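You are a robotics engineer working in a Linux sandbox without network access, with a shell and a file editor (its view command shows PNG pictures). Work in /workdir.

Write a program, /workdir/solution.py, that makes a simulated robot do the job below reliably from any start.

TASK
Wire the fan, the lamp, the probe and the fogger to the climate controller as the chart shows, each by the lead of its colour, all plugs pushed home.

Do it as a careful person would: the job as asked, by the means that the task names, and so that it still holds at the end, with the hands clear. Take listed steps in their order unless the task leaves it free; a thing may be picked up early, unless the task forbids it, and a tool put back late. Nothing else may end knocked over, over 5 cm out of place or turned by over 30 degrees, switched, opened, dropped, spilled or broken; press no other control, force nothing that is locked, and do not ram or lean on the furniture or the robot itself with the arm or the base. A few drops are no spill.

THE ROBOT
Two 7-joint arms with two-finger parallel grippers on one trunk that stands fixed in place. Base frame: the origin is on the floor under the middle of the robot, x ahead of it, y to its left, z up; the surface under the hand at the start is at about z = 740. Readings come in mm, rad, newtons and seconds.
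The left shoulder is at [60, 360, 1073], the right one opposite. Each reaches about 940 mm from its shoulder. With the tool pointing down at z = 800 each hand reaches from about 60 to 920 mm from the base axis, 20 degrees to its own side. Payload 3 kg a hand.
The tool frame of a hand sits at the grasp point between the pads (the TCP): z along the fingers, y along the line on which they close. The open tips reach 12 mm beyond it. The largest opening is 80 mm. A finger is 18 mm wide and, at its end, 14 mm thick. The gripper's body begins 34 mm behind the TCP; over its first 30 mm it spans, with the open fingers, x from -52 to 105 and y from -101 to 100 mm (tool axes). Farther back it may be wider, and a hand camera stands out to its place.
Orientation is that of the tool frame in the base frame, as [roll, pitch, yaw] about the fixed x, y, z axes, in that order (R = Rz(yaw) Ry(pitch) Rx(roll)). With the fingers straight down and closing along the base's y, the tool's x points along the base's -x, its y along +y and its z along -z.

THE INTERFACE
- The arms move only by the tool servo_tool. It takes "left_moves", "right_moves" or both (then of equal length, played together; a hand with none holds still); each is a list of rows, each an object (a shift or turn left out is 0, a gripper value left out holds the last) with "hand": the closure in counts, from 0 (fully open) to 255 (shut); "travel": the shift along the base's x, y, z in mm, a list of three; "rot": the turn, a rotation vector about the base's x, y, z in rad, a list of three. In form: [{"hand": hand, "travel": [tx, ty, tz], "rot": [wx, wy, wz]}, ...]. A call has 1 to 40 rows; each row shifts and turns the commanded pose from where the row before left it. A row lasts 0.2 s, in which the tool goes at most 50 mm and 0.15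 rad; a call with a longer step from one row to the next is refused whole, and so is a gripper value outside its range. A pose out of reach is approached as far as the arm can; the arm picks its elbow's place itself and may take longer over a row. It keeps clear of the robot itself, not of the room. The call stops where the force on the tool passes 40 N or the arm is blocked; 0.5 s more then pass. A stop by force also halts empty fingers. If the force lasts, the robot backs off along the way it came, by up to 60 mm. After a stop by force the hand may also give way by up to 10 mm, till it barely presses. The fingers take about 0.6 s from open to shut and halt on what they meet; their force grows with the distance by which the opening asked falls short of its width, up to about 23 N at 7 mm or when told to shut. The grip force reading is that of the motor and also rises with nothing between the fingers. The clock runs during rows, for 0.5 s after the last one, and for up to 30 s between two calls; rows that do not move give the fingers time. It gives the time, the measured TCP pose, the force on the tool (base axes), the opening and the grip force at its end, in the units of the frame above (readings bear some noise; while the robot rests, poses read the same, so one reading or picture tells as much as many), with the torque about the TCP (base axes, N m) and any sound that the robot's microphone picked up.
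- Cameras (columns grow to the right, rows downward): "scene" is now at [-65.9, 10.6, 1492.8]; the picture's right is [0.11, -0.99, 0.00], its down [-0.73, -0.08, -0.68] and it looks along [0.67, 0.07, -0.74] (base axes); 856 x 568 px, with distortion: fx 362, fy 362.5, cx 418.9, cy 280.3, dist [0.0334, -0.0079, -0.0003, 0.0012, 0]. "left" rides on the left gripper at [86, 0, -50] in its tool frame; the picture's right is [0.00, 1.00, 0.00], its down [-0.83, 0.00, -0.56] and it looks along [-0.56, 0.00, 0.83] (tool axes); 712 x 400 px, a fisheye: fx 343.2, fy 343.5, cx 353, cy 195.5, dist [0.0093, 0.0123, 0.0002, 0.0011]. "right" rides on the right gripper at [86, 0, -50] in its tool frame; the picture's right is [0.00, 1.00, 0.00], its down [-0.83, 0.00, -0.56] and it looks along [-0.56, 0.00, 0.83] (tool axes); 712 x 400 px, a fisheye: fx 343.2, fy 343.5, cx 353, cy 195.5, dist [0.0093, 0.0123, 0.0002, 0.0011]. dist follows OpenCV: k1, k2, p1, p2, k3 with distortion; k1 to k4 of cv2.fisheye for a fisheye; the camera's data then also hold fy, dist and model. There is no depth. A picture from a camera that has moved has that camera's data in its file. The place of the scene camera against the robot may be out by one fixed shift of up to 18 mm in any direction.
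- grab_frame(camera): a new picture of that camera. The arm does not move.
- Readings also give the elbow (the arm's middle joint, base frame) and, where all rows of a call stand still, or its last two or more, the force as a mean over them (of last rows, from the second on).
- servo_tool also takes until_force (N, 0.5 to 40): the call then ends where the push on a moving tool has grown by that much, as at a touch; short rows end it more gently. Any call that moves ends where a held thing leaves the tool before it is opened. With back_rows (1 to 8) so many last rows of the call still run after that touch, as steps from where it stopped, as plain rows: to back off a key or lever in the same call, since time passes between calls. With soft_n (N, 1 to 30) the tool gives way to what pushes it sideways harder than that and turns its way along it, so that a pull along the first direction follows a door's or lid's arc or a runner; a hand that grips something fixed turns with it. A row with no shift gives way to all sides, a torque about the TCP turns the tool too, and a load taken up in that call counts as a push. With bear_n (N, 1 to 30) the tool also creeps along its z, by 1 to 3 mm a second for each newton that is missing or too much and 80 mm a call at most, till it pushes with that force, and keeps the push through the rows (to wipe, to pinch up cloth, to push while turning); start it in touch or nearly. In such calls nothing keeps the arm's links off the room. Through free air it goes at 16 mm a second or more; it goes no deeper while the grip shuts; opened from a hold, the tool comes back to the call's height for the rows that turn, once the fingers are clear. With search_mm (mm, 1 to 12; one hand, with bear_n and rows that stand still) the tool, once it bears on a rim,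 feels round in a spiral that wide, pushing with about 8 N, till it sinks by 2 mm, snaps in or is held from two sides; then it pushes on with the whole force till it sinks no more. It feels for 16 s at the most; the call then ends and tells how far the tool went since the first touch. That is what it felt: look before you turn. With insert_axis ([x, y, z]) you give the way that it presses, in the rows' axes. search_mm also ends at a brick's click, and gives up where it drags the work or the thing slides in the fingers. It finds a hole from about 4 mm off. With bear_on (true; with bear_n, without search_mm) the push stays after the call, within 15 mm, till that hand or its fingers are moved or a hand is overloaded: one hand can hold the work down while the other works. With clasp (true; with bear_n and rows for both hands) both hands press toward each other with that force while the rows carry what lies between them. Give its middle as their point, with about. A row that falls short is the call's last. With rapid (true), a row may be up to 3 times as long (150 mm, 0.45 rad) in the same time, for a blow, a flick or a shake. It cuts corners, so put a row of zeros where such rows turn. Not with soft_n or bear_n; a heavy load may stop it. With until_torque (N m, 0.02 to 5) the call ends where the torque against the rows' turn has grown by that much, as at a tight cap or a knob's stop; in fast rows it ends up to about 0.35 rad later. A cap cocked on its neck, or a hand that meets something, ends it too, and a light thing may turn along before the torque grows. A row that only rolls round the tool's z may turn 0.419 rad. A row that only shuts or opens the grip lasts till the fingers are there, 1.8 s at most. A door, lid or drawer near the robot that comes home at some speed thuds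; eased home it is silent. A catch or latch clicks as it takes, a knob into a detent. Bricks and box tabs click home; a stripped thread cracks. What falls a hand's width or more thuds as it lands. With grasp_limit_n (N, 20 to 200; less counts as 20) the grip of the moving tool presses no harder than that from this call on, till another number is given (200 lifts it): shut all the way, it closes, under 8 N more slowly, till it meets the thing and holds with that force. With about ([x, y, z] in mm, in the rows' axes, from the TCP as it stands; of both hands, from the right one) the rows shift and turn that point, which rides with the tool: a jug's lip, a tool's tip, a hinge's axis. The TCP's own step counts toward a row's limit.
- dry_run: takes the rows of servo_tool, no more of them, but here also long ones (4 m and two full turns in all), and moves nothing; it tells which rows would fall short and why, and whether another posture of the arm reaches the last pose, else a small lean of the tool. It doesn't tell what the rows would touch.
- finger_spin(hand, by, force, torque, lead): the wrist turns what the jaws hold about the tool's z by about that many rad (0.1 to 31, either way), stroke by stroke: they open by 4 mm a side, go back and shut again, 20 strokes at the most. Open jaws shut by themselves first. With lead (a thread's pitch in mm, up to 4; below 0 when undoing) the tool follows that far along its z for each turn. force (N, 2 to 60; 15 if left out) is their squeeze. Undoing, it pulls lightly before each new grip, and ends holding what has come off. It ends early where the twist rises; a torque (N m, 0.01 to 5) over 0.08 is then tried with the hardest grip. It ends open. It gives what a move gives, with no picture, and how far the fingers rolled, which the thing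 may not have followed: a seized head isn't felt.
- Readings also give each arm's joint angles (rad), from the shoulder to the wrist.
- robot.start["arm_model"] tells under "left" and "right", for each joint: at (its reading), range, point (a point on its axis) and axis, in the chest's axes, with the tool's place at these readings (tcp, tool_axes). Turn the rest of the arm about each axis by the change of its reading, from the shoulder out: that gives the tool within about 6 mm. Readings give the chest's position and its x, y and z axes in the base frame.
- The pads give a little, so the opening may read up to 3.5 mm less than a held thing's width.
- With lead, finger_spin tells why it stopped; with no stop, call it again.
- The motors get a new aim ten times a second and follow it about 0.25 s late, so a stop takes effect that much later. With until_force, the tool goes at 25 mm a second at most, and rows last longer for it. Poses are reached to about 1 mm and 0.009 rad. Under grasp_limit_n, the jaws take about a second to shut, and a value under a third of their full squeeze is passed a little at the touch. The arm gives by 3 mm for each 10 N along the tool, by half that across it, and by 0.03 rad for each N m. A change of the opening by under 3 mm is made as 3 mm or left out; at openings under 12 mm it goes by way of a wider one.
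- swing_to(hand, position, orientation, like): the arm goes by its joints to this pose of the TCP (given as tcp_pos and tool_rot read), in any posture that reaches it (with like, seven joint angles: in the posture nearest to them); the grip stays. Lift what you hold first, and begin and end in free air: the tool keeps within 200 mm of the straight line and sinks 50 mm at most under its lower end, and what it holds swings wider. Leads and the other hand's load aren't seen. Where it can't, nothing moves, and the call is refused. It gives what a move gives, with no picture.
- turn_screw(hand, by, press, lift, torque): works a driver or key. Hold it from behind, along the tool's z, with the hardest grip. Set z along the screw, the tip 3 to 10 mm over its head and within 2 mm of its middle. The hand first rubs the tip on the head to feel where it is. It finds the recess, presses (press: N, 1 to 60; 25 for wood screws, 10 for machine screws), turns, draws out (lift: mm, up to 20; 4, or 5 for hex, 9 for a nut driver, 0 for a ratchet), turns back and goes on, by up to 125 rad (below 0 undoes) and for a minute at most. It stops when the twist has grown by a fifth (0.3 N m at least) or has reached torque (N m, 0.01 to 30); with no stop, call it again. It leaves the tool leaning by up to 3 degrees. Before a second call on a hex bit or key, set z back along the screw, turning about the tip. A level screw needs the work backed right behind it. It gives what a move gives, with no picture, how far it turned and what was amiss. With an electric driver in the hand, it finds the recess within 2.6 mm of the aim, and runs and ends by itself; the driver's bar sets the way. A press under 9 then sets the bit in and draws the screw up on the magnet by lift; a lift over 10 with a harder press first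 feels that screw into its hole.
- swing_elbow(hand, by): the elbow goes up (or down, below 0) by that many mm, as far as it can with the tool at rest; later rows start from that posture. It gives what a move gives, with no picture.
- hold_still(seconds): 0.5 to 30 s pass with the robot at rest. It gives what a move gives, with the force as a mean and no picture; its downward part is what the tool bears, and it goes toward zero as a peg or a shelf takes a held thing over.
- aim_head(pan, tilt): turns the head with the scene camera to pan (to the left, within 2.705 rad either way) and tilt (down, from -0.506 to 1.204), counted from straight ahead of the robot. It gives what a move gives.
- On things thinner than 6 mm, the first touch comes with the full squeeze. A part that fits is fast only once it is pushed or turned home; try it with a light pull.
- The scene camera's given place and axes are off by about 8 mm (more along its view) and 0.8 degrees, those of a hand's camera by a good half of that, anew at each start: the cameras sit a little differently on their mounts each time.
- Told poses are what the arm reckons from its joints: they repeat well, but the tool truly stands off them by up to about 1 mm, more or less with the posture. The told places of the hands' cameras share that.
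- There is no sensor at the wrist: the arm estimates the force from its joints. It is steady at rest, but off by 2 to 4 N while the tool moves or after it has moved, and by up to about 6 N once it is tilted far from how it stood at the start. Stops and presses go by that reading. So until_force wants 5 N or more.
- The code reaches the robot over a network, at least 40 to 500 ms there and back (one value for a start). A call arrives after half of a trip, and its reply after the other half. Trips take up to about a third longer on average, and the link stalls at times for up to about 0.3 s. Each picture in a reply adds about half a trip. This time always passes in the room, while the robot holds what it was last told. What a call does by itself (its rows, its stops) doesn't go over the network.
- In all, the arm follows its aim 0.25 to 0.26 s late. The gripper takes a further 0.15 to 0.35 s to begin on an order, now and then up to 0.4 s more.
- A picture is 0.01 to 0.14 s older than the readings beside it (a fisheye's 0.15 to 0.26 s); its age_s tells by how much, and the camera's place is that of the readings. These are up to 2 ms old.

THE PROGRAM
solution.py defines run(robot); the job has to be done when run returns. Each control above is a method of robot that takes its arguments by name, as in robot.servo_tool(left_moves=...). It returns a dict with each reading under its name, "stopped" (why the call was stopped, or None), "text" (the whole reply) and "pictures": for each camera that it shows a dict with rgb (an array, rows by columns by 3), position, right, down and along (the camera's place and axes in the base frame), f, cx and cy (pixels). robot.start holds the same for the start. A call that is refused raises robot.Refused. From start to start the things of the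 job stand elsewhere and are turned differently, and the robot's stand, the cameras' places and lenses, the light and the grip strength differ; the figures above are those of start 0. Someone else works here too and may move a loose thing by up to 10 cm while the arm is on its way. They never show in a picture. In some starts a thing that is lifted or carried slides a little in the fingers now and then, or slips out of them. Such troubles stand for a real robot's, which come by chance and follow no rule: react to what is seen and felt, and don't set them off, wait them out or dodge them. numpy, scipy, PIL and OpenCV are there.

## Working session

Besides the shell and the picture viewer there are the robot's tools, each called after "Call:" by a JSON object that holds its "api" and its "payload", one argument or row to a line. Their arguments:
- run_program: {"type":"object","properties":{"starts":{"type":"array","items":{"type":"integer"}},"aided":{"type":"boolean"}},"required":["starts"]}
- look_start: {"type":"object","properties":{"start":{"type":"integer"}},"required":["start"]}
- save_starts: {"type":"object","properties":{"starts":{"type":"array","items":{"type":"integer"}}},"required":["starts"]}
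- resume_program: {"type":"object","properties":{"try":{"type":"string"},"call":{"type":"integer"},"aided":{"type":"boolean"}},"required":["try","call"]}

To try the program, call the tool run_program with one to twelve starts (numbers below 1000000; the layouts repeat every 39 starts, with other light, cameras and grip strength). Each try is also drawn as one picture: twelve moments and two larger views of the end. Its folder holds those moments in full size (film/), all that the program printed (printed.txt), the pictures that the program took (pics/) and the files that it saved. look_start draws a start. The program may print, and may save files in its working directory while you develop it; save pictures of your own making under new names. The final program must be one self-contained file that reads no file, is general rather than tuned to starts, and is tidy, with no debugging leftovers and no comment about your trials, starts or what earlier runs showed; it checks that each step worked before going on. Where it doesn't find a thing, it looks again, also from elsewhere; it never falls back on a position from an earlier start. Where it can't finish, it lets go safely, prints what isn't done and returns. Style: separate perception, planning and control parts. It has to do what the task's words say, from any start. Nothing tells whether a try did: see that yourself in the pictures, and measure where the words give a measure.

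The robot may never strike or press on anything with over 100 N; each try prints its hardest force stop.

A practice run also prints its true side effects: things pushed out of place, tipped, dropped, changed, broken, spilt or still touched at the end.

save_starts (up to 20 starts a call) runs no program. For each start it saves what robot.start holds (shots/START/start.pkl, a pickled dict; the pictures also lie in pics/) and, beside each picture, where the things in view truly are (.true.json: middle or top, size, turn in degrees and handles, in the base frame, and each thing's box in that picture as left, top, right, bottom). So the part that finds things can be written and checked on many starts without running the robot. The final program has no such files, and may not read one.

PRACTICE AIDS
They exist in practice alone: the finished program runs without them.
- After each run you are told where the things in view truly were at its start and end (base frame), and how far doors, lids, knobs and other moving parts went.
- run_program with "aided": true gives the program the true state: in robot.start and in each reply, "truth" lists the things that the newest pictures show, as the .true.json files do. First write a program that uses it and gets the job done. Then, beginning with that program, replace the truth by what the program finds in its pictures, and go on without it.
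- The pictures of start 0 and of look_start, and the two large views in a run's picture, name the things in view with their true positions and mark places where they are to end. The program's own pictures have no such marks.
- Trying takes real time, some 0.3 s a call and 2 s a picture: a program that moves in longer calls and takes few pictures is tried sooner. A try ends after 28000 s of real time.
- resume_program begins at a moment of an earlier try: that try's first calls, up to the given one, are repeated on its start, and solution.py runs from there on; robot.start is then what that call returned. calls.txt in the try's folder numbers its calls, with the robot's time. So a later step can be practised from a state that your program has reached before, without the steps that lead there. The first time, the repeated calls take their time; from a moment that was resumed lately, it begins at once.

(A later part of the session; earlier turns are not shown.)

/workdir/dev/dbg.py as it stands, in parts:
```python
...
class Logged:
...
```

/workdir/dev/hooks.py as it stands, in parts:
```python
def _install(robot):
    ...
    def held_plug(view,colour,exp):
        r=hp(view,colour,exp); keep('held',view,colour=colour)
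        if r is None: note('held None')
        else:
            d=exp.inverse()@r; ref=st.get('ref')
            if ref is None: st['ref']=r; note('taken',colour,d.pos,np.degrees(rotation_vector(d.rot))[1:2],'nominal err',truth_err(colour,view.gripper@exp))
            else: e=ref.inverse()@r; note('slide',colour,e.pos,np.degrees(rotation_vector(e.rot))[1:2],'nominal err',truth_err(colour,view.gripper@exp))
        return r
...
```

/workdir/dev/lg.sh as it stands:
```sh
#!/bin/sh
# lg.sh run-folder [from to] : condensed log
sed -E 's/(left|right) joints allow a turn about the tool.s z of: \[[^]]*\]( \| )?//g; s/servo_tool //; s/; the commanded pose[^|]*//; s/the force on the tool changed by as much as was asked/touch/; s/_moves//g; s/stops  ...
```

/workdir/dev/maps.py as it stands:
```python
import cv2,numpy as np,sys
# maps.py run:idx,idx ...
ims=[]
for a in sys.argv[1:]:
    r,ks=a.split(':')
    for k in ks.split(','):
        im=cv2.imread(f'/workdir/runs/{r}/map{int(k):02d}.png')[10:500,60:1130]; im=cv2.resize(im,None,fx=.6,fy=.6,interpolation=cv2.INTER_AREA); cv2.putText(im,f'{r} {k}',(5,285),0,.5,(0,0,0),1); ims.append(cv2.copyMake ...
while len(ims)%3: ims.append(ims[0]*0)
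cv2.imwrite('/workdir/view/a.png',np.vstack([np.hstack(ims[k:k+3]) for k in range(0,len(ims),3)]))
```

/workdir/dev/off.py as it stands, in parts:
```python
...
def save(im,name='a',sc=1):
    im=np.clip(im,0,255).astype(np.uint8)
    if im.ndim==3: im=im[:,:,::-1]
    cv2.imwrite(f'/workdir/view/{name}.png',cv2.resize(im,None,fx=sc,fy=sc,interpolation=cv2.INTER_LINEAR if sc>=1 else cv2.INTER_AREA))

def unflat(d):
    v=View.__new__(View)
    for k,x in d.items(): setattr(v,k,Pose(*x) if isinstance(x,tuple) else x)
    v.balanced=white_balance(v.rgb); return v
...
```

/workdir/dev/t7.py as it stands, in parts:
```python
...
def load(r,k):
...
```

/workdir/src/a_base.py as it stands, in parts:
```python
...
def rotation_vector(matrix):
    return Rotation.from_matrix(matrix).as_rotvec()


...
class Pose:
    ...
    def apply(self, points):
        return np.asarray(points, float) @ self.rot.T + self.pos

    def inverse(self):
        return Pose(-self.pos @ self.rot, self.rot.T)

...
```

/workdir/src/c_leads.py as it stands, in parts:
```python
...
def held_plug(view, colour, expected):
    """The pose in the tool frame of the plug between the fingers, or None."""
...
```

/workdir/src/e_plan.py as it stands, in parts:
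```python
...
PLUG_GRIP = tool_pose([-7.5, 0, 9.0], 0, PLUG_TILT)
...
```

```bash
cd /workdir && cat > dev/t10.py <<'EOF'
exec(open('/workdir/dev/off.py').read())
run=sys.argv[1]; rows=[]
for r in sorted(glob.glob(f'/workdir/runs/{run}_start*')):
    ref=None
    for f in sorted(glob.glob(r+'/held*.pkl')):
        d=pickle.load(open(f,'rb')); v=unflat(d['view']); B=Pose(*d['bench']); exp=PLUG_GRIP.inverse()
        h=held_plug(v,d['colour'],exp); q=B@v.gripper@exp
        t=min([t for t in d['truth'] if t['name']==d['colour']+' plug'],key=lambda t:np.linalg.norm(t['centre']-q.pos))
        e=(t['centre']-q.apply([2 if d['colour']=='green' else 0,0,0]))@q.rot
        pitch=np.degrees(np.arcsin(-q.rot[2,0]))
        if h is None: print(f,'None'); continue
        if v.gripper.pos[2]<25: ref=(h,e,t['tilt']-90+pitch); continue
        s=ref[0].inverse()@h
        rows.append([int(r.split('start')[1]),int(f[-6:-4]),s.pos[0],e[0]-ref[1][0],s.pos[2],e[2]-ref[1][2],np.degrees(rotation_vector(s.rot))[1],t['tilt']-90,pitch,np.degrees(rotation_vector((exp.inverse()@h).rot))[1]])
rows=np.array(rows); np.save('/tmp/rows.npy',rows)
print('start n  sx truex  sz truez  spitch truetilt handpitch abspitch')
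print(rows[(np.abs(rows[:,6])>2)|(np.abs(rows[:,7])>2)|(np.abs(rows[:,4])>.9)|(np.abs(rows[:,2])>2.5)])
print(len(rows),'rms',np.sqrt((rows**2).mean(0)))
EOF
python dev/t10.py 020
```

```text
start n  sx truex  sz truez  spitch truetilt handpitch abspitch
[[ 1.   8.  -0.4  0.1 -0.7 -0.4 -3.3  4.  -0.  -4. ]
 [ 1.  10.  -2.7 -0.2 -0.4 -0.9 -0.3 -1.  -0.1  1.2]
 [ 1.  12.   0.3  0.1 -0.5 -0.5 -8.4  5.  -0.  -5.3]
 [ 1.  18.   0.1 -0.   0.2  0.7 -3.4  4.   0.1 -4.7]
 [10.  17.   0.4  0.9 -1.  -0.8 -3.3  3.   0.  -2.9]
 [10.  18.  -1.3 -0.3 -2.  -1.7  2.8 -3.   0.4  3.3]
 [12.   2.  -0.   0.5 -0.3  0.1 -2.4  2.   0.3 -1.3]
 [ 2.   4.   0.5  0.1 -0.5  0.1 -3.   2.   0.1 -2.5]
 [ 2.  10.   0.3  0.3  0.7  0.3 -4.3  0.  -0.1 -0.4]
 [ 2.  12.   0.  -0.6  0.8  0.6 -4.7  1.  -0.1 -2. ]
 [ 3.  15.   0.3  0.3  0.3  0.5 -2.6  0.   0.1  1. ]
 [ 5.   8.  -0.2 -0.8  0.4 -0.4 -3.5  0.  -0.   0.5]
 [ 6.  14.   0.8  0.4 -0.7 -0.3 -5.2  3.  -0.3 -3.3]
 [ 6.  15.   0.6  0.3 -0.6  0.2 -5.4  3.  -0.  -3.6]
 [ 6.  17.   0.1  0.3  0.5  0.5 -3.5  0.  -0.  -0.6]
 [ 8.   2.   1.6  0.3 -0.8 -0.1 -4.2  4.  -0.2 -4.5]
 [ 8.   8.   0.6 -0.5 -0.6 -0.5 -3.6  3.  -0.1 -2.8]]
103 rms [ 8.3 10.7  0.7  0.5  0.4  0.5  1.8  1.3  0.2  1.5]
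```

```bash
cd /workdir && f(){ W=170 dev/lg.sh "$@" | sed -E 's/E[lr]\[.*J\[[^]]*\]?//; s/nominal err/ne/' | grep -v grab; }; grep -n "did not snap" runs/020_start10/log.txt; grep -E '^## \[' runs/020_start10/log.txt | sed -n 10,14p; f 020_start10 228 256;  echo; f 020_start6 292 308; echo; grep -B6 -A3 "STOP.*force on the tool passed\|STOP.*40" runs/020_start11/log.txt | cut -c1-200 | grep -v "changed by" | head -30
```

```text
344:## !! green lead, wire: the plug did not snap in
## [10] call 219 views 4 plan 0.3s wire left green [-298.6 -174.2] 19 -> -13 | r20 y20 g02w b20
## [11] call 242 views 4 plan 0.0s move right green [-208.2 -267.3] -78 grip 0 -> [ -95.  -276.2] 0 | r20 y20 g11 b20
## [12] call 259 views 4 plan 0.0s wire right green [ -85.4 -272.3] -44 -> -276 | r20 y20 g11 b20
## [13] call 296 views 4 plan 0.0s wire right green [ -87.8 -277.6] -42 -> -276 | r20 y20 g11 b20
## [14] call 319 views 4 plan 0.0s none | r20 y20 g20 b20
## slide green [0.  0.2 0.5] [-0.8] ne [ 0.4 -0.4  0.5 -0.1]
229 467.2 {'left': 2} ([691.2, 18.8, 781.1], [-1.5, -0.4, 1.3], 13.4)   
230 470.0 {'left': 10, 'until_force': 8.0} ([707.8, 17.5, 781.4], [-7.9, -2.9, 2.4], 13.4)   
231 471.7 {'left': 4, 'bear_n': 28.0} ([713.8, 17.5, 781.3], [-26.7, 4.0, 6.6], 13.4)   heard: snap
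232 473.9 {'left': 1} ([713.7, 17.5, 781.3], [-0.9, -0.2, 0.8], 24.5)   
233 475.0 {'left': 1} ([710.8, 18.4, 793.3], [-0.6, -0.2, 0.5], 24.5)   
234 477.4 {'left': 8} ([681.1, 19.3, 842.7], [-0.8, 0.3, 1.6], 24.5)   
## seat green -13 [ 0.  -0.7 -0.2] true [-0.1  0.7  0.3  0. ]
236 481.4 {'left': 12} ([584.0, 231.5, 1039.8], [-1.3, 0.8, 0.5], 24.5)   
237 484.2 {'left': 10, 'right': 10} ([585.4, 231.5, 1039.5], [-1.9, 0.4, 1.0], 79.9) ([584.0, -168.9, 1039.3], [-1.9, 0.0, -0.5], 79.9) 
240 488.1 {'left': 10, 'right': 10} ([449.4, 499.8, 1040.5], [-2.2, -1.0, 0.8], 79.9) ([450.3, -499.9, 1041.3], [-1.0, 0.1, -0.7], 79.9) 
## [11] call 242 views 4 plan 0.0s move right green [-208.2 -267.3] -78 grip 0 -> [ -95.  -276.2] 0 | r20 y20 g11 b20
## over 0.2 0.0 0.2 0.1 0.2 0.3 0.2
243 495.5 {'right': 19} ([518.5, -195.9, 816.6], [-1.7, 1.0, -0.1], 24.0)   
## near green (array([0. , 0.2, 0. ]), 0.5, 0.8) err [-0.3  0.3  0.  -0.2]
245 497.6 {'right': 3} ([526.2, -234.5, 814.8], [-2.1, 0.8, -0.2], 24.0)   
246 499.1 {'right': 3} ([526.4, -233.5, 775.5], [-1.6, 0.7, -1.0], 24.0)   
247 501.5 {'right': 8, 'until_force': 8.0} ([526.7, -233.5, 758.0], [-2.3, 1.5, -0.2], 24.0)   
248 502.9 {'right': 1} ([526.6, -233.7, 758.0], [-1.7, 1.4, 0.0], 13.2)   
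249 507.0 {'right': 16} ([638.4, -244.8, 815.0], [-2.5, 1.8, -0.9], 13.2)   
250 508.4 {'right': 3} ([637.3, -244.2, 776.7], [-2.2, 1.8, -0.3], 13.2)   
251 510.9 {'right': 8, 'until_force': 8.0} ([638.3, -244.6, 758.4], [-2.8, 0.6, -0.5], 13.2)   
252 516.7 {'right': 1} ([638.3, -244.7, 758.5], [-2.4, 0.5, -0.5], 24.2)   
253 519.7 {'right': 11} ([584.6, -168.6, 1040.5], [-1.3, 0.9, -0.8], 24.2)   
254 522.4 {'left': 9, 'right': 9} ([585.0, 231.0, 1040.4], [-1.4, 0.0, 0.1], 79.9) ([585.1, -168.7, 1039.3], [-0.3, 0.1, -0.5], 79.9) 

292 605.4 {'right': 8, 'until_force': 8.0} ([637.7, -276.6, 756.0], [-0.9, -0.3, 0.3], 23.9)   
293 606.7 {'right': 1} ([637.7, -276.6, 756.2], [-0.8, -0.7, 0.2], 13.2)   
## taken green [ 6.   0.6 -0.1] [1.9] ne [-1.1 -0.7  0.2 -0.5]
295 609.6 {'right': 9} ([688.0, -244.4, 780.4], [0.0, -0.9, 0.4], 13.0)   
## slide green [ 0.8  0.  -0.7] [-5.2] ne [-1.4 -0.4  0.5 -0.2]
297 611.2 {'right': 2} ([691.1, -245.4, 781.6], [-0.7, 0.9, -1.6], 13.0)   
298 613.6 {'right': 10, 'until_force': 8.0} ([703.3, -245.5, 780.0], [2.6, 0.4, -2.6], 13.0)  STOP stopped in row 9 (right han
299 615.2 {'right': 4, 'bear_n': 28.0} ([710.9, -245.5, 780.2], [-17.7, -1.3, 3.7], 13.0)   
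300 616.1 {'right': 1} ([710.5, -245.7, 779.7], [10.4, -1.2, -5.8], 13.0)   heard: snap
301 618.0 {'right': 6} ([684.1, -244.7, 782.0], [-0.1, -1.2, -1.9], 13.0)   heard: pop
## slide green [ 0.6  0.3 -0.6] [-5.4] ne [-1.4 -0.7 -0.   0.2]
303 619.6 {'right': 2} ([691.1, -245.6, 780.9], [-0.5, -1.5, -0.8], 13.0)   
304 622.3 {'right': 10, 'until_force': 8.0} ([706.0, -245.5, 780.0], [-1.9, -1.0, -2.1], 13.0)  STOP stopped in row 10 (right h
305 631.9 {'right': 4, 'bear_n': 28.0, 'search_mm': 4.0} ([712.5, -245.6, 781.7], [-1.3, 0.4, -1.4], 13.0)  STOP stopped in ro
306 633.1 {'right': 1} ([712.5, -245.6, 781.7], [-1.3, -0.1, -1.3], 23.9)   
307 634.0 {'right': 1} ([700.4, -245.8, 792.6], [-0.1, -0.3, -1.7], 23.9)   
308 636.3 {'right': 8} ([681.4, -244.7, 843.2], [1.2, -0.2, -1.1], 23.9)   

## taken green [ 5.5 -0.1 -0.5] [1.2] nominal err [-0.3  0.1  0.3  0.9]
293 554.2 servo_tool {'right_moves': 9} ([738.3, -244.3, 781.8], [1.0, 0.7, 1.0], 13.3) Er[ 324 -254 1233]J[ 25 46 -11 109 32 -2 -13]  right joints allow a turn about the tool's z of: [2.793, -4.887]
294 grab right
## slide green [-0.1 -0.1  0.3] [-0.6] nominal err [-0.2  0.7 -0.2  1. ]
295 555.4 servo_tool {'right_moves': 2} ([742.9, -245.2, 780.6], [-0.5, 0.8, 0.7], 13.3) Er[ 326 -255 1230]J[ 25 47 -11 108 31 -1 -13]  right joints allow a turn about the tool's z of: [2.793, -4.887]
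296 558.2 servo_tool {'right_moves': 10, 'until_force': 8.0} ([758.2, -244.8, 781.1], [-0.4, 1.2, 1.4], 13.3) Er[ 329 -249 1221]J[ 26 49 -13 104 34  2 -15] STOP stopped in row 10 (right hand): the for
297 559.4 servo_tool {'right_moves': 4, 'bear_n': 28.0} ([762.5, -244.9, 781.4], [-2.4, 1.2, 1.6], 13.3) Er[ 330 -249 1218]J[ 26 49 -14 103 34  2 -15] STOP stopped in row 3 (right hand): the force on 
298 561.2 servo_tool {'right_moves': 1} ([762.7, -244.8, 781.5], [-1.1, 0.9, 3.3], 24.2) Er[ 330 -248 1218]J[ 26 49 -14 103 34  3 -14]  right joints allow a turn about the tool's z of: [2.793, -4.712]
299 562.7 servo_tool {'right_moves': 1} ([750.8, -244.8, 793.9], [0.0, 1.3, 1.3], 24.2) Er[ 322 -249 1233]J[ 27 46 -14 107 34  2 -15]  right joints allow a turn about the tool's z of: [2.793, -4.712] 
300 564.9 servo_tool {'right_moves': 8} ([731.8, -245.4, 842.2], [0.1, 0.9, 0.1], 24.2) Er[ 309 -250 1253]J[ 31 43 -25 95 23 48 -4]  right joints allow a turn about the tool's z of: [2.443, -4.189] | 
--
315 grab right
## taken green [ 6.1  0.5 -0.9] [2.2] nominal err [-0.7  0.7  0.4  0.1]
316 591.1 servo_tool {'right_moves': 17} ([738.4, 16.4, 780.9], [-0.1, 0.9, 1.4], 13.3) Er[ 277 -133 1162]J[ 53 61 -27 85 18 16 27]  right joints allow a turn about the tool's z of: [1.92, -4.887] | s
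317 grab right
## slide green [-0.2 -0.6  0.2] [-1.7] nominal err [-0.1  0.5 -0.1  0.2]
318 592.3 servo_tool {'right_moves': 2} ([741.8, 16.8, 781.8], [-0.4, 0.2, -0.1], 13.3) Er[ 278 -133 1160]J[ 53 61 -27 84 18 17 27]  right joints allow a turn about the tool's z of: [1.92, -4.887] | s
319 595.1 servo_tool {'right_moves': 10, 'until_force': 8.0} ([757.7, 18.3, 781.8], [0.5, 2.8, 0.5], 13.3) Er[ 287 -137 1148]J[ 51 64 -27 79 17 19 27] STOP stopped in row 10 (right hand): the force on
320 596.5 servo_tool {'right_moves': 4, 'bear_n': 28.0} ([763.4, 18.5, 781.6], [-23.9, -2.7, 5.8], 13.3) Er[ 291 -140 1142]J[ 50 65 -27 77 17 21 27]  right joints allow a turn about the tool's z of: [
321 597.9 servo_tool {'right_moves': 1} ([763.5, 18.5, 780.5], [0.1, 0.9, 0.3], 24.2) Er[ 291 -140 1142]J[ 50 65 -27 77 17 21 27]  right joints allow a turn about the tool's z of: [1.92, -4.887] | sto
322 598.7 servo_tool {'right_moves': 1} ([759.8, 16.9, 793.7], [1.2, 0.7, -0.3], 24.2) Er[ 286 -138 1155]J[ 52 62 -28 80 17 20 27]  right joints allow a turn about the tool's z of: [1.92, -4.887] | st
```

```bash
cd /workdir && f(){ W=190 dev/lg.sh "$@" | sed -E 's/E[lr]\[[^]]*\]//; s/nominal err/ne/' | grep -v grab; }; f 020_start10 259 312; grep -E '^## \[' runs/020_start10/log.txt | sed -n 4,5p;  grep -E '^## \[' runs/020_start1/log.txt | sed -n '1p;7,19p'; python dev/maps.py 020_start10:4,5,10,11,12,13 020_start1:1,2,7,8,9,11,12,13,14,15,16,17
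```

```text
## [12] call 259 views 4 plan 0.0s wire right green [ -85.4 -272.3] -44 -> -276 | r20 y20 g11 b20
## over 0.1 0.3 -0.2 -0.1 0.4 1.0 0.0
260 533.0 {'right': 16} ([621.5, -212.4, 817.2], [-0.9, 1.7, -0.6], 24.7) J[-10 32 24 119 -23 34 74]  
## near green (array([ 0.1, -0.2,  0. ]), -3.2, 0.8) err [-0.4  0.3  0.  -0.8]
262 535.8 {'right': 6} ([644.5, -235.8, 815.6], [-3.5, 2.2, -1.1], 24.7) J[ 14 30 -1 120 -59 28 113]  
263 537.5 {'right': 4} ([644.0, -235.6, 772.7], [-3.3, 0.1, -0.4], 24.7) J[ 15 36 -1 117 -64 26 119]  
264 539.7 {'right': 7, 'until_force': 8.0} ([645.0, -235.4, 756.7], [-2.2, 1.7, -0.5], 24.7) J[ 18 39 -5 116 -63 24 119]  
265 541.1 {'right': 1} ([644.9, -235.5, 756.7], [-2.2, 1.8, -0.6], 13.4) J[ 18 39 -5 116 -63 24 119]  
## taken green [ 3.7  1.  -0.4] [0.4] ne [-0.1 -0.8  0.7 -0.9]
267 545.2 {'right': 13} ([687.7, -244.7, 781.4], [-1.7, 3.1, -2.2], 13.2) J[ 7 41 -5 112 -76 -1 80]  
## slide green [ 0.2  0.5 -0.3] [-0.3] ne [-0.8 -0.6  0.4 -0.6]
269 546.9 {'right': 2} ([691.3, -246.2, 781.2], [-2.0, 2.6, -1.7], 13.2) J[ 6 41 -4 111 -75  0 79]  
270 549.2 {'right': 10, 'until_force': 8.0} ([699.9, -246.0, 781.5], [-2.1, 2.6, -1.2], 13.2) J[ 5 42 -2 110 -72  1 76] STOP stopped in row 7 (right hand): touch
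271 550.8 {'right': 4, 'bear_n': 28.0} ([707.8, -245.7, 781.8], [-20.2, 0.6, 2.8], 13.2) J[ 2 42  1 109 -69  3 72]  
272 551.9 {'right': 1} ([704.5, -245.7, 781.6], [0.8, 3.5, -3.5], 13.2) J[ 4 42 -1 110 -71  1 74]  
273 553.7 {'right': 5} ([686.5, -246.3, 781.5], [-1.7, 2.6, -1.5], 13.2) J[ 8 41 -6 112 -76 -2 81]  
## slide green [ 0.4  0.3 -1. ] [-3.3] ne [-1.  -0.2  1.5  0.4]
275 555.5 {'right': 2} ([691.3, -246.6, 780.6], [-2.3, 1.5, -1.0], 13.2) J[ 7 41 -4 111 -74 -1 79]  
276 558.4 {'right': 10, 'until_force': 8.0} ([705.9, -245.8, 781.3], [-2.1, 0.7, -1.2], 13.2) J[ 4 42  0 110 -70  2 73] STOP stopped in row 10 (right hand): touch
277 575.8 {'right': 4, 'bear_n': 28.0, 'search_mm': 4.0} ([708.3, -246.3, 785.0], [-12.8, 2.4, -0.1], 13.2) J[ 1 42  3 110 -65  3 65]  the right tool went since the first t
278 576.8 {'right': 1} ([701.6, -247.0, 785.5], [-1.2, 4.0, -2.1], 13.2) J[ 3 41  1 111 -67  1 68]  
279 578.5 {'right': 4} ([687.8, -246.4, 781.5], [-1.8, 1.7, -1.0], 13.2) J[ 9 41 -6 113 -72 -2 77]  
## slide green [-1.3  0.6 -2. ] [2.8] ne [ 0.2 -0.4  2.4  0.3]
281 580.3 {'right': 2} ([690.9, -245.9, 783.5], [-1.7, 2.3, -1.0], 13.2) J[ 10 41 -7 112 -72 -2 78]  
282 582.4 {'right': 10, 'until_force': 8.0} ([699.6, -245.6, 782.9], [-3.1, 3.2, -1.1], 13.2) J[ 7 41 -4 111 -70 -1 75] STOP stopped in row 6 (right hand): touch
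283 584.0 {'right': 4, 'bear_n': 28.0} ([709.3, -245.7, 784.4], [-13.1, 1.9, 2.2], 13.2) J[ 4 42 -1 110 -67  1 70]  
284 585.1 {'right': 1} ([703.0, -245.8, 784.1], [-1.9, 3.5, -0.2], 13.2) J[ 6 42 -4 111 -69 -1 74]  
285 586.9 {'right': 5} ([687.4, -246.4, 783.2], [-1.5, 2.5, -3.4], 13.2) J[ 9 40 -6 113 -71 -2 76]  
## !! green lead, wire: the plug did not snap in
286 590.4 {'right': 12, 'until_force': 15} ([639.3, -246.6, 782.8], [-2.3, 1.4, -1.4], 13.2) J[ 38 43 -37 119 -74 -18 93]  
287 592.7 {'right': 7, 'until_force': 8.0} ([639.0, -246.7, 759.3], [-1.7, 1.9, 1.5], 13.2) J[ 41 49 -40 120 -64 -22 86]  
288 598.5 {'right': 1} ([639.0, -246.7, 757.8], [-1.3, 2.1, -1.5], 24.2) J[ 41 49 -40 120 -64 -23 86]  
289 602.1 {'right': 11} ([584.6, -168.7, 1039.9], [-0.6, -0.5, -0.5], 24.2) J[-19 15 41 106 -4 77 24]  
290 604.3 swing_to {'hand': 'right'} ([584.5, -168.6, 1040.1], [-1.1, -0.2, -0.1], 24.2) J[ 17 12  1 106  5 77 17]  
291 606.9 {'left': 9, 'right': 9} ([584.4, 230.9, 1040.4], [-1.5, 1.2, 0.4], 79.9) ([585.5, -168.5, 1039.8], [-0.6, 0.6, 0.2], 79.9) J[ 5  9  8 109  2 77 13] Er[ 198 -315 13
294 610.8 {'left': 10, 'right': 10} ([449.7, 500.0, 1039.1], [-2.7, -0.2, 1.1], 79.9) ([449.3, -500.2, 1040.5], [-1.4, -0.4, -0.3], 79.9) J[-10 -13 -8 135 -6 72 -14] Er[ 65 -
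## [13] call 296 views 4 plan 0.0s wire right green [ -87.8 -277.6] -42 -> -276 | r20 y20 g11 b20
## over -0.1 -0.4 0.1 0.1 -0.1 0.1 0.3
297 617.5 {'right': 16} ([617.4, -218.8, 816.2], [-2.1, 0.7, -0.6], 24.0) J[ 13 28  1 121  0 31 55]  
## near green (array([ 0.7, -0.2,  0. ]), -2.0, 0.8) err [-0.1  0.4  0.   0.5]
299 620.3 {'right': 6} ([642.3, -241.4, 815.8], [-2.9, 0.7, -0.6], 24.0) J[ 47 34 -34 125 -30 14 92]  
300 621.9 {'right': 4} ([642.9, -241.4, 773.6], [-2.3, 0.9, -0.1], 24.0) J[ 46 41 -32 123 -28 10 93]  
301 624.4 {'right': 8, 'until_force': 8.0} ([641.8, -240.9, 756.5], [-2.3, 0.8, -0.3], 24.0) J[ 45 43 -32 122 -28  9 94]  
302 625.8 {'right': 1} ([641.7, -240.9, 756.4], [-2.4, 0.8, -0.4], 13.4) J[ 45 43 -32 122 -28  9 94]  
## taken green [4.7 1.  0.3] [0.4] ne [-1.4 -0.6  0.4 -0.4]
304 629.8 {'right': 13} ([687.6, -244.6, 781.2], [-2.0, 2.7, -0.4], 13.4) J[ 19 41 -15 118 -43 -8 54]  
## slide green [ 0.6  0.7 -0.2] [-0.8] ne [-1.9 -0.6  0.2  0. ]
306 631.6 {'right': 2} ([690.8, -246.0, 781.1], [-2.6, 2.0, -2.1], 13.4) J[ 19 41 -15 117 -43 -7 54]  
307 634.6 {'right': 10, 'until_force': 8.0} ([707.2, -245.9, 781.1], [-0.7, 2.1, -0.8], 13.4) J[ 14 42 -10 114 -43 -4 52] STOP stopped in row 10 (right hand): touch
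308 636.2 {'right': 4, 'bear_n': 28.0} ([712.2, -246.0, 781.0], [-25.0, 2.8, 3.9], 13.4) J[ 13 43 -9 113 -42 -3 51]  heard: snap
309 638.1 {'right': 1} ([712.1, -246.0, 780.9], [-2.5, 3.0, -0.1], 24.5) J[ 13 43 -9 113 -42 -4 51]  
310 639.1 {'right': 1} ([707.5, -246.5, 793.4], [-2.1, 2.2, -1.4], 24.5) J[ 13 40 -8 115 -42 -3 50]  
311 641.6 {'right': 8} ([680.9, -244.4, 842.5], [-1.5, 1.3, -1.1], 24.5) J[-11 34 22 109 -19 40 23]  
## seat green -276 [-0.5  0.2 -0.2] true [-0.1  0.4  0.5  0. ]
## [4] call 92 views 4 plan 1.2s park left green [-260.9  224. ] -> [-443. -240.] | r20 y02w<g g02w b02w
## [5] call 110 views 4 plan 0.2s wire left yellow [-127.2   50.7] -11 -> 31 | r20 y02w g02w b02w
## [1] call 30 views 4 plan 0.6s park right yellow [-303.2  -25.4] -> [-276. -440.] | r02w<y y02w g02w b02w
## [7] call 157 views 4 plan 1.4s park left green [-210.9  289.1] -> [-391. -280.] | r20 y02w g02w b20
## [8] call 175 views 4 plan 0.5s bring right green [-398.8 -273.8] -> [-276. -280.] | r20 y02w g02w b20
## [9] call 192 views 4 plan 0.3s wire right green [ -88.5 -317.7] 3 -> -287 | r20 y02w g02w b20
## [10] call 215 views 4 plan 0.0s wire left green [-105.3 -229.5] -14 -> -23 | r20 y02w g11 b20
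## [11] call 234 views 4 plan 0.0s move left green [-85.8 -20.7] 41 grip 2 -> [-95.   -3.2] 0 | r20 y02w g11 b20
## [12] call 251 views 4 plan 0.0s wire left green [-96.5  -3.5] 44 -> -23 | r20 y02w g11 b20
## [13] call 275 views 4 plan 0.8s park right yellow [-282.1 -432.8] -> [-311. -340.] | r20 y02w g20 b20
## [14] call 292 views 4 plan 1.0s park right yellow [-319.  -345.7] -> [-276. -420.] | r20 y02w g20 b20
## [15] call 309 views 4 plan 0.3s move right yellow [ -98.4 -463.9] 9 grip 2 -> [-95.  100.7] 0 | r20 y02w g20 b20
## [16] call 327 views 4 plan 0.2s bring left yellow [-214.9  -59.6] -> [-296.  280.] | r20 y02w g20 b20
## [17] call 344 views 4 plan 0.2s wire left yellow [-116.1  314.7] 7 -> 283 | r20 y02w g20 b20
## [18] call 367 views 4 plan 0.0s wire left yellow [-97.8 235. ] 8 -> 21 | r20 y11 g20 b20
## [19] call 390 views 4 plan 0.0s none | r20 y20 g20 b20
```

View /workdir/view/a.png

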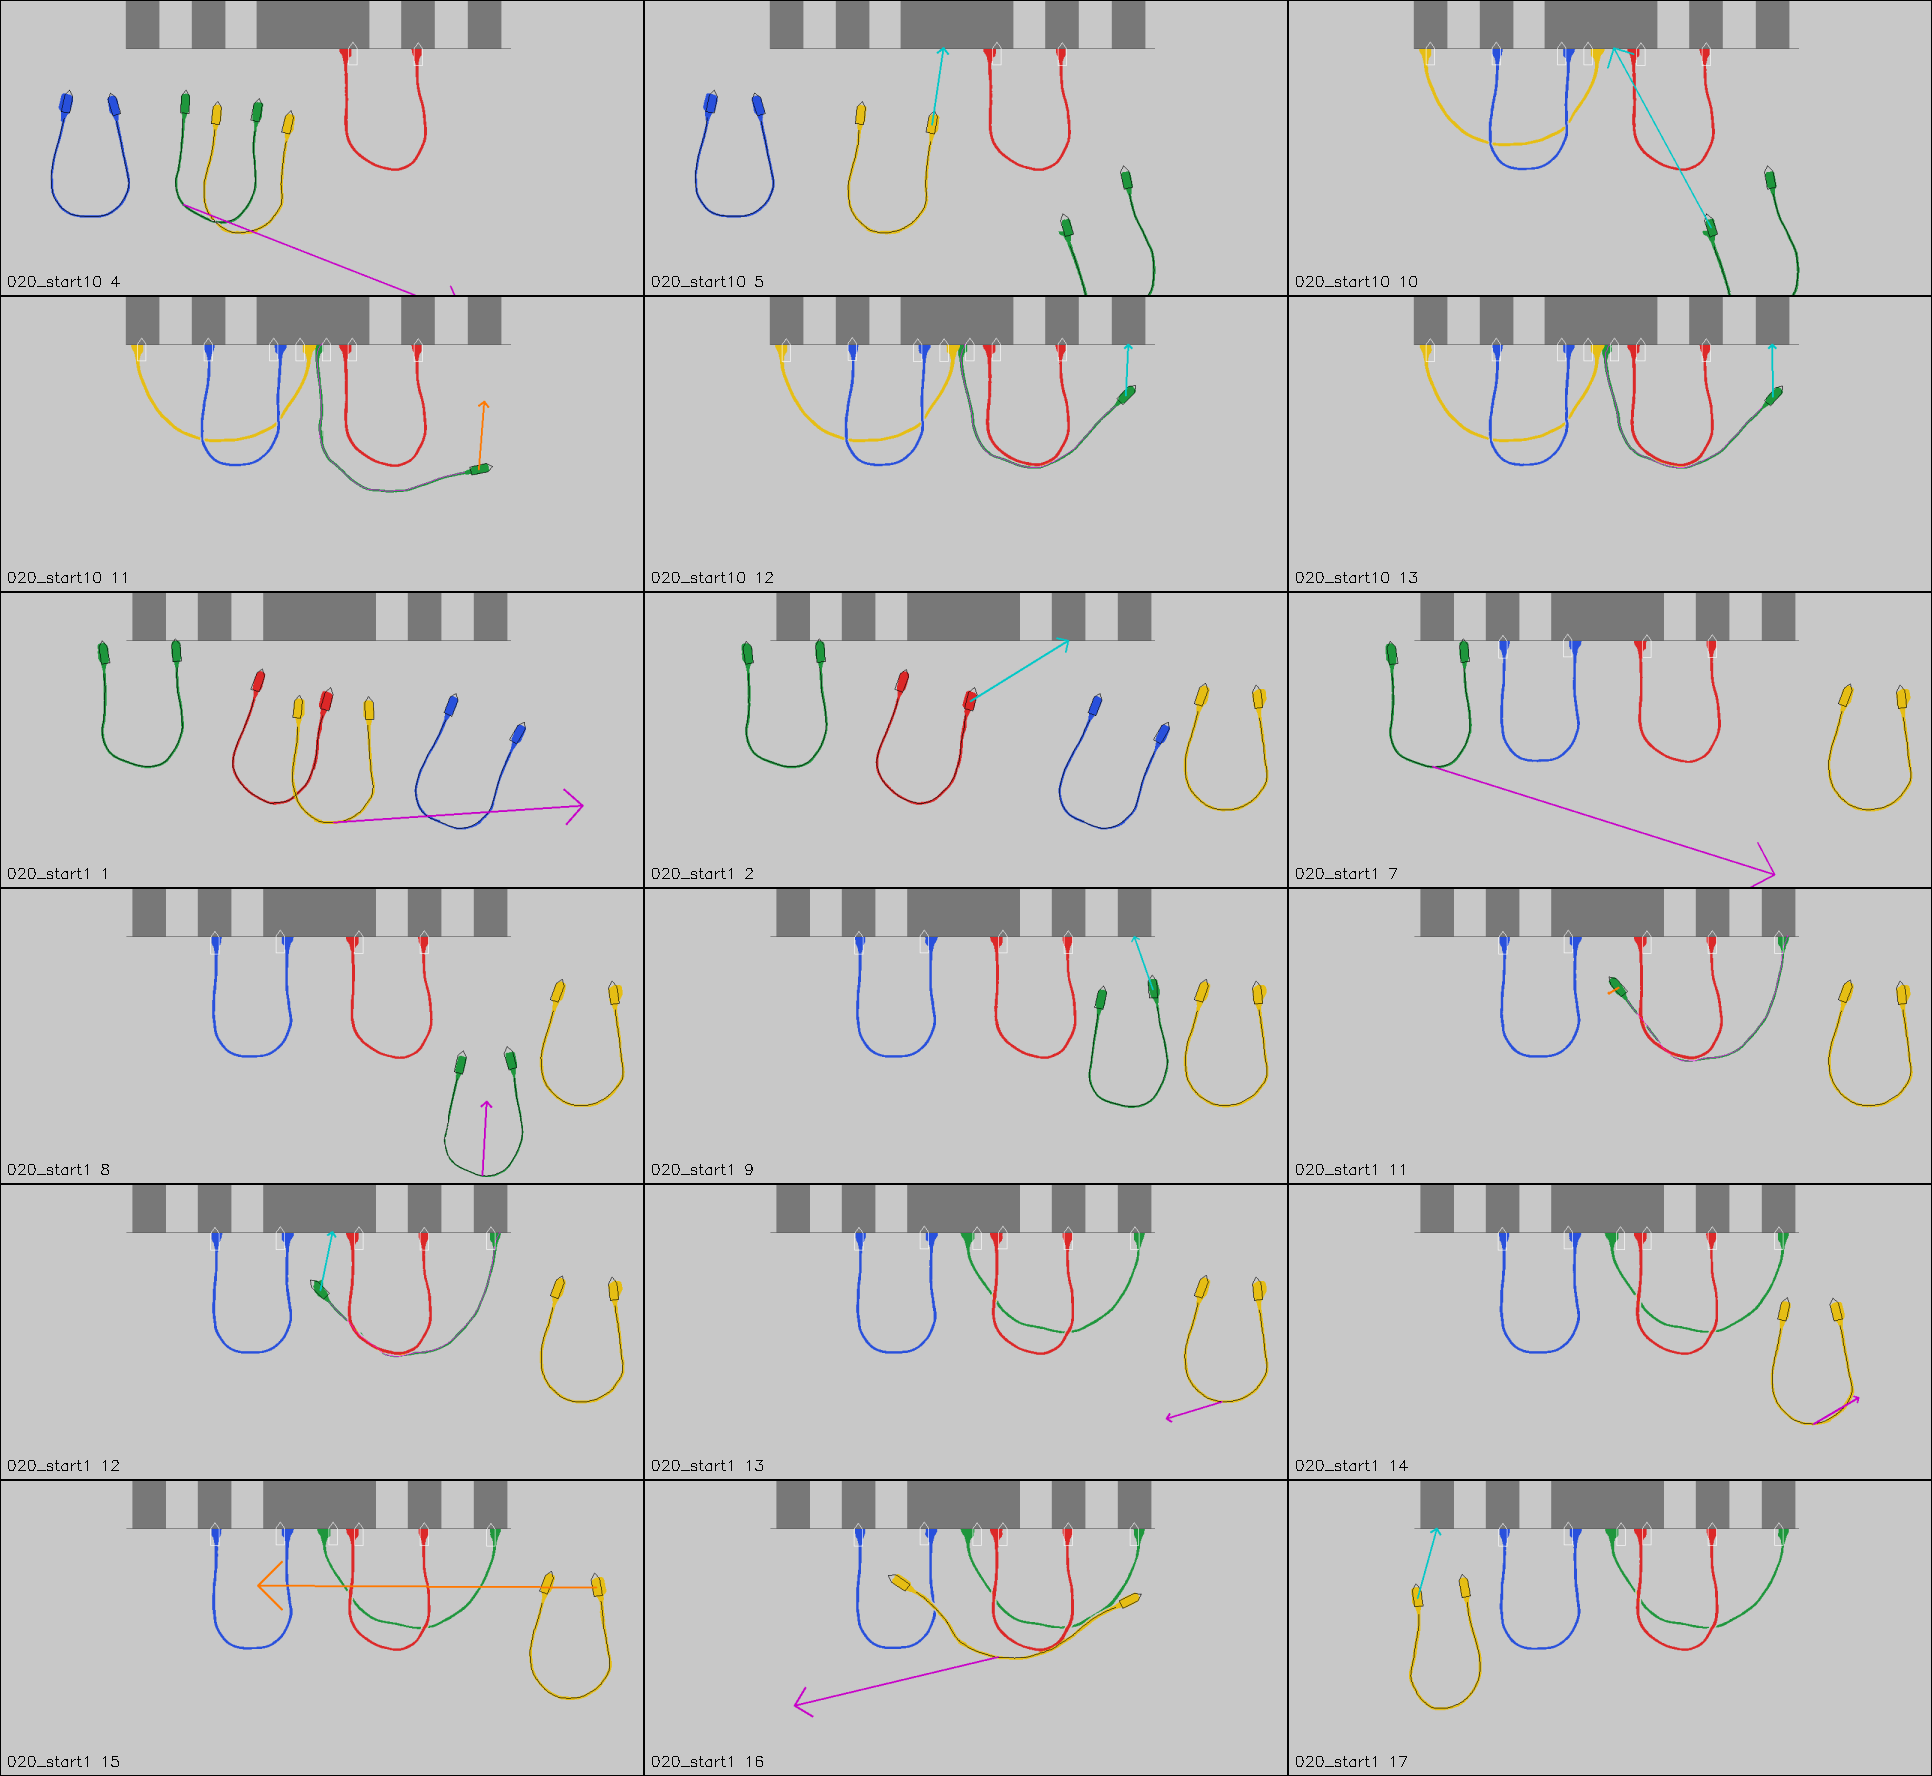

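```bash
cd /workdir && cat > dev/pull_test.py <<'EOF'
def run(robot):
    robot=Logged(robot); h='right'
    def show(o,t): print(t,o[h+'_tcp_pos'],np.degrees(o[h+'_tool_rot']),o[h+'_ft_force'],o['stopped'] and o['stopped'][:40],[l for l in o['text'].splitlines() if l.startswith('heard')])
    show(robot.start,'start')
    show(robot.servo_tool(right_moves=[{'travel':[2,0,0]}]*3+[{},{}]),0)
    for k in range(14):
        o=robot.servo_tool(right_moves=[{'travel':[2,0,0]},{},{}]); show(o,k)
        if o['stopped']: break
EOF
cat src/*.py dev/dbg.py dev/pull_test.py > solution.py
```

```text
(no output)
```

Call:
{"api": "resume_program", "payload": {
  "try": "020_start10",
  "call": 269
}}

```text
start 10: the program ran to its end; ended at 569 s after 15 calls; force stops 0; side effects: cc green lead b is still touched; picture: runs/021_start10/film.png
truly, at the start (base frame, mm): blue lead middle [521.0, -129.0, 744.0]; blue plug middle [633.0, -55.0, 747.0], turned -83.0 degrees; blue plug middle [643.0, -174.0, 747.0], turned -83.0 degrees; yellow lead middle [498.0, 156.0, 743.0]; yellow plug middle [622.0, 201.0, 747.0], turned -96.0 degrees; yellow plug middle [608.0, 82.0, 747.0], turned -97.0 degrees; green lead middle [517.0, 202.0, 744.0]; green plug middle [643.0, 253.0, 747.0], turned -95.0 degrees; green plug middle [630.0, 133.0, 747.0], turned -97.0 degrees; red lead middle [540.0, -16.0, 743.0]; red plug middle [671.0, 6.0, 747.0], turned -107.0 degrees; red plug middle [633.0, -109.0, 747.0], turned -103.0 degrees
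truly, at the end (base frame, mm): blue lead middle [604.0, 164.0, 755.0]; blue plug middle [721.0, 215.0, 772.0], turned -90.0 degrees; blue plug middle [721.0, 106.0, 772.0], turned -90.0 degrees; yellow lead middle [619.0, 193.0, 754.0]; yellow plug middle [721.0, 325.0, 772.0], turned -90.0 degrees; yellow plug middle [721.0, 62.0, 772.0], turned -90.0 degrees; green lead middle [618.0, -111.0, 757.0]; green plug middle [723.0, 18.0, 772.0], turned -90.0 degrees; green plug middle [723.0, -245.0, 772.0], turned -90.0 degrees; red lead middle [605.0, -81.0, 753.0]; red plug middle [721.0, -26.0, 772.0], turned -90.0 degrees; red plug middle [721.0, -135.0, 772.0], turned -90.0 degrees; stock orchid middle [886.0, -484.0, 858.0], turned -70.0 degrees
start [691.5, -246.1, 781.2] [-179.9   27.9  179.9] [-2.0, 2.6, -1.7] None []
0 [697.1, -246.2, 780.8] [-179.9   27.9  179.8] [-2.8, 1.4, -0.9] None []
0 [698.9, -245.7, 781.1] [-179.9   27.9  179.9] [-2.7, 2.2, -1.8] None []
1 [699.8, -245.6, 781.4] [-179.9   27.9  179.9] [-6.8, 2.3, -0.3] None []
2 [702.2, -246.0, 782.0] [-179.9   27.9  180. ] [-5.7, 3.1, -0.7] None []
3 [705.0, -245.8, 782.0] [-179.9   27.9  179.8] [-4.9, 2.3, -0.7] None []
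4 [706.2, -245.7, 782.1] [-179.9   27.9  179.9] [-7.4, 2.3, -0.4] None []
5 [707.0, -245.9, 782.1] [-179.9   27.8  180. ] [-10.6, 3.0, 0.8] None []
6 [707.5, -245.9, 782.0] [-179.9   27.7  180. ] [-13.8, 3.0, 1.4] None []
7 [708.2, -245.5, 782.2] [-179.8   27.6  179.9] [-18.2, 1.6, 2.1] None []
8 [710.4, -245.6, 781.8] [-179.8   27.5  179.9] [-17.6, 0.8, 2.5] None []
9 [712.4, -245.7, 781.7] [-179.8   27.5  180. ] [-17.3, 0.7, 2.3] None ['heard: snap']
10 [712.5, -245.6, 781.8] [-179.8   27.3  180. ] [-24.5, -0.1, 4.1] None []
11 [712.6, -245.6, 781.8] [-179.8   27.4  180. ] [-29.0, -0.5, 6.0] None []
12 [713.2, -245.5, 782.1] [-179.9   27.6 -180. ] [-34.1, 0.2, 5.2] None []
13 [714.3, -245.5, 782.3] [-179.9   28.   180. ] [-41.1, -1.1, 5.6] None []
```

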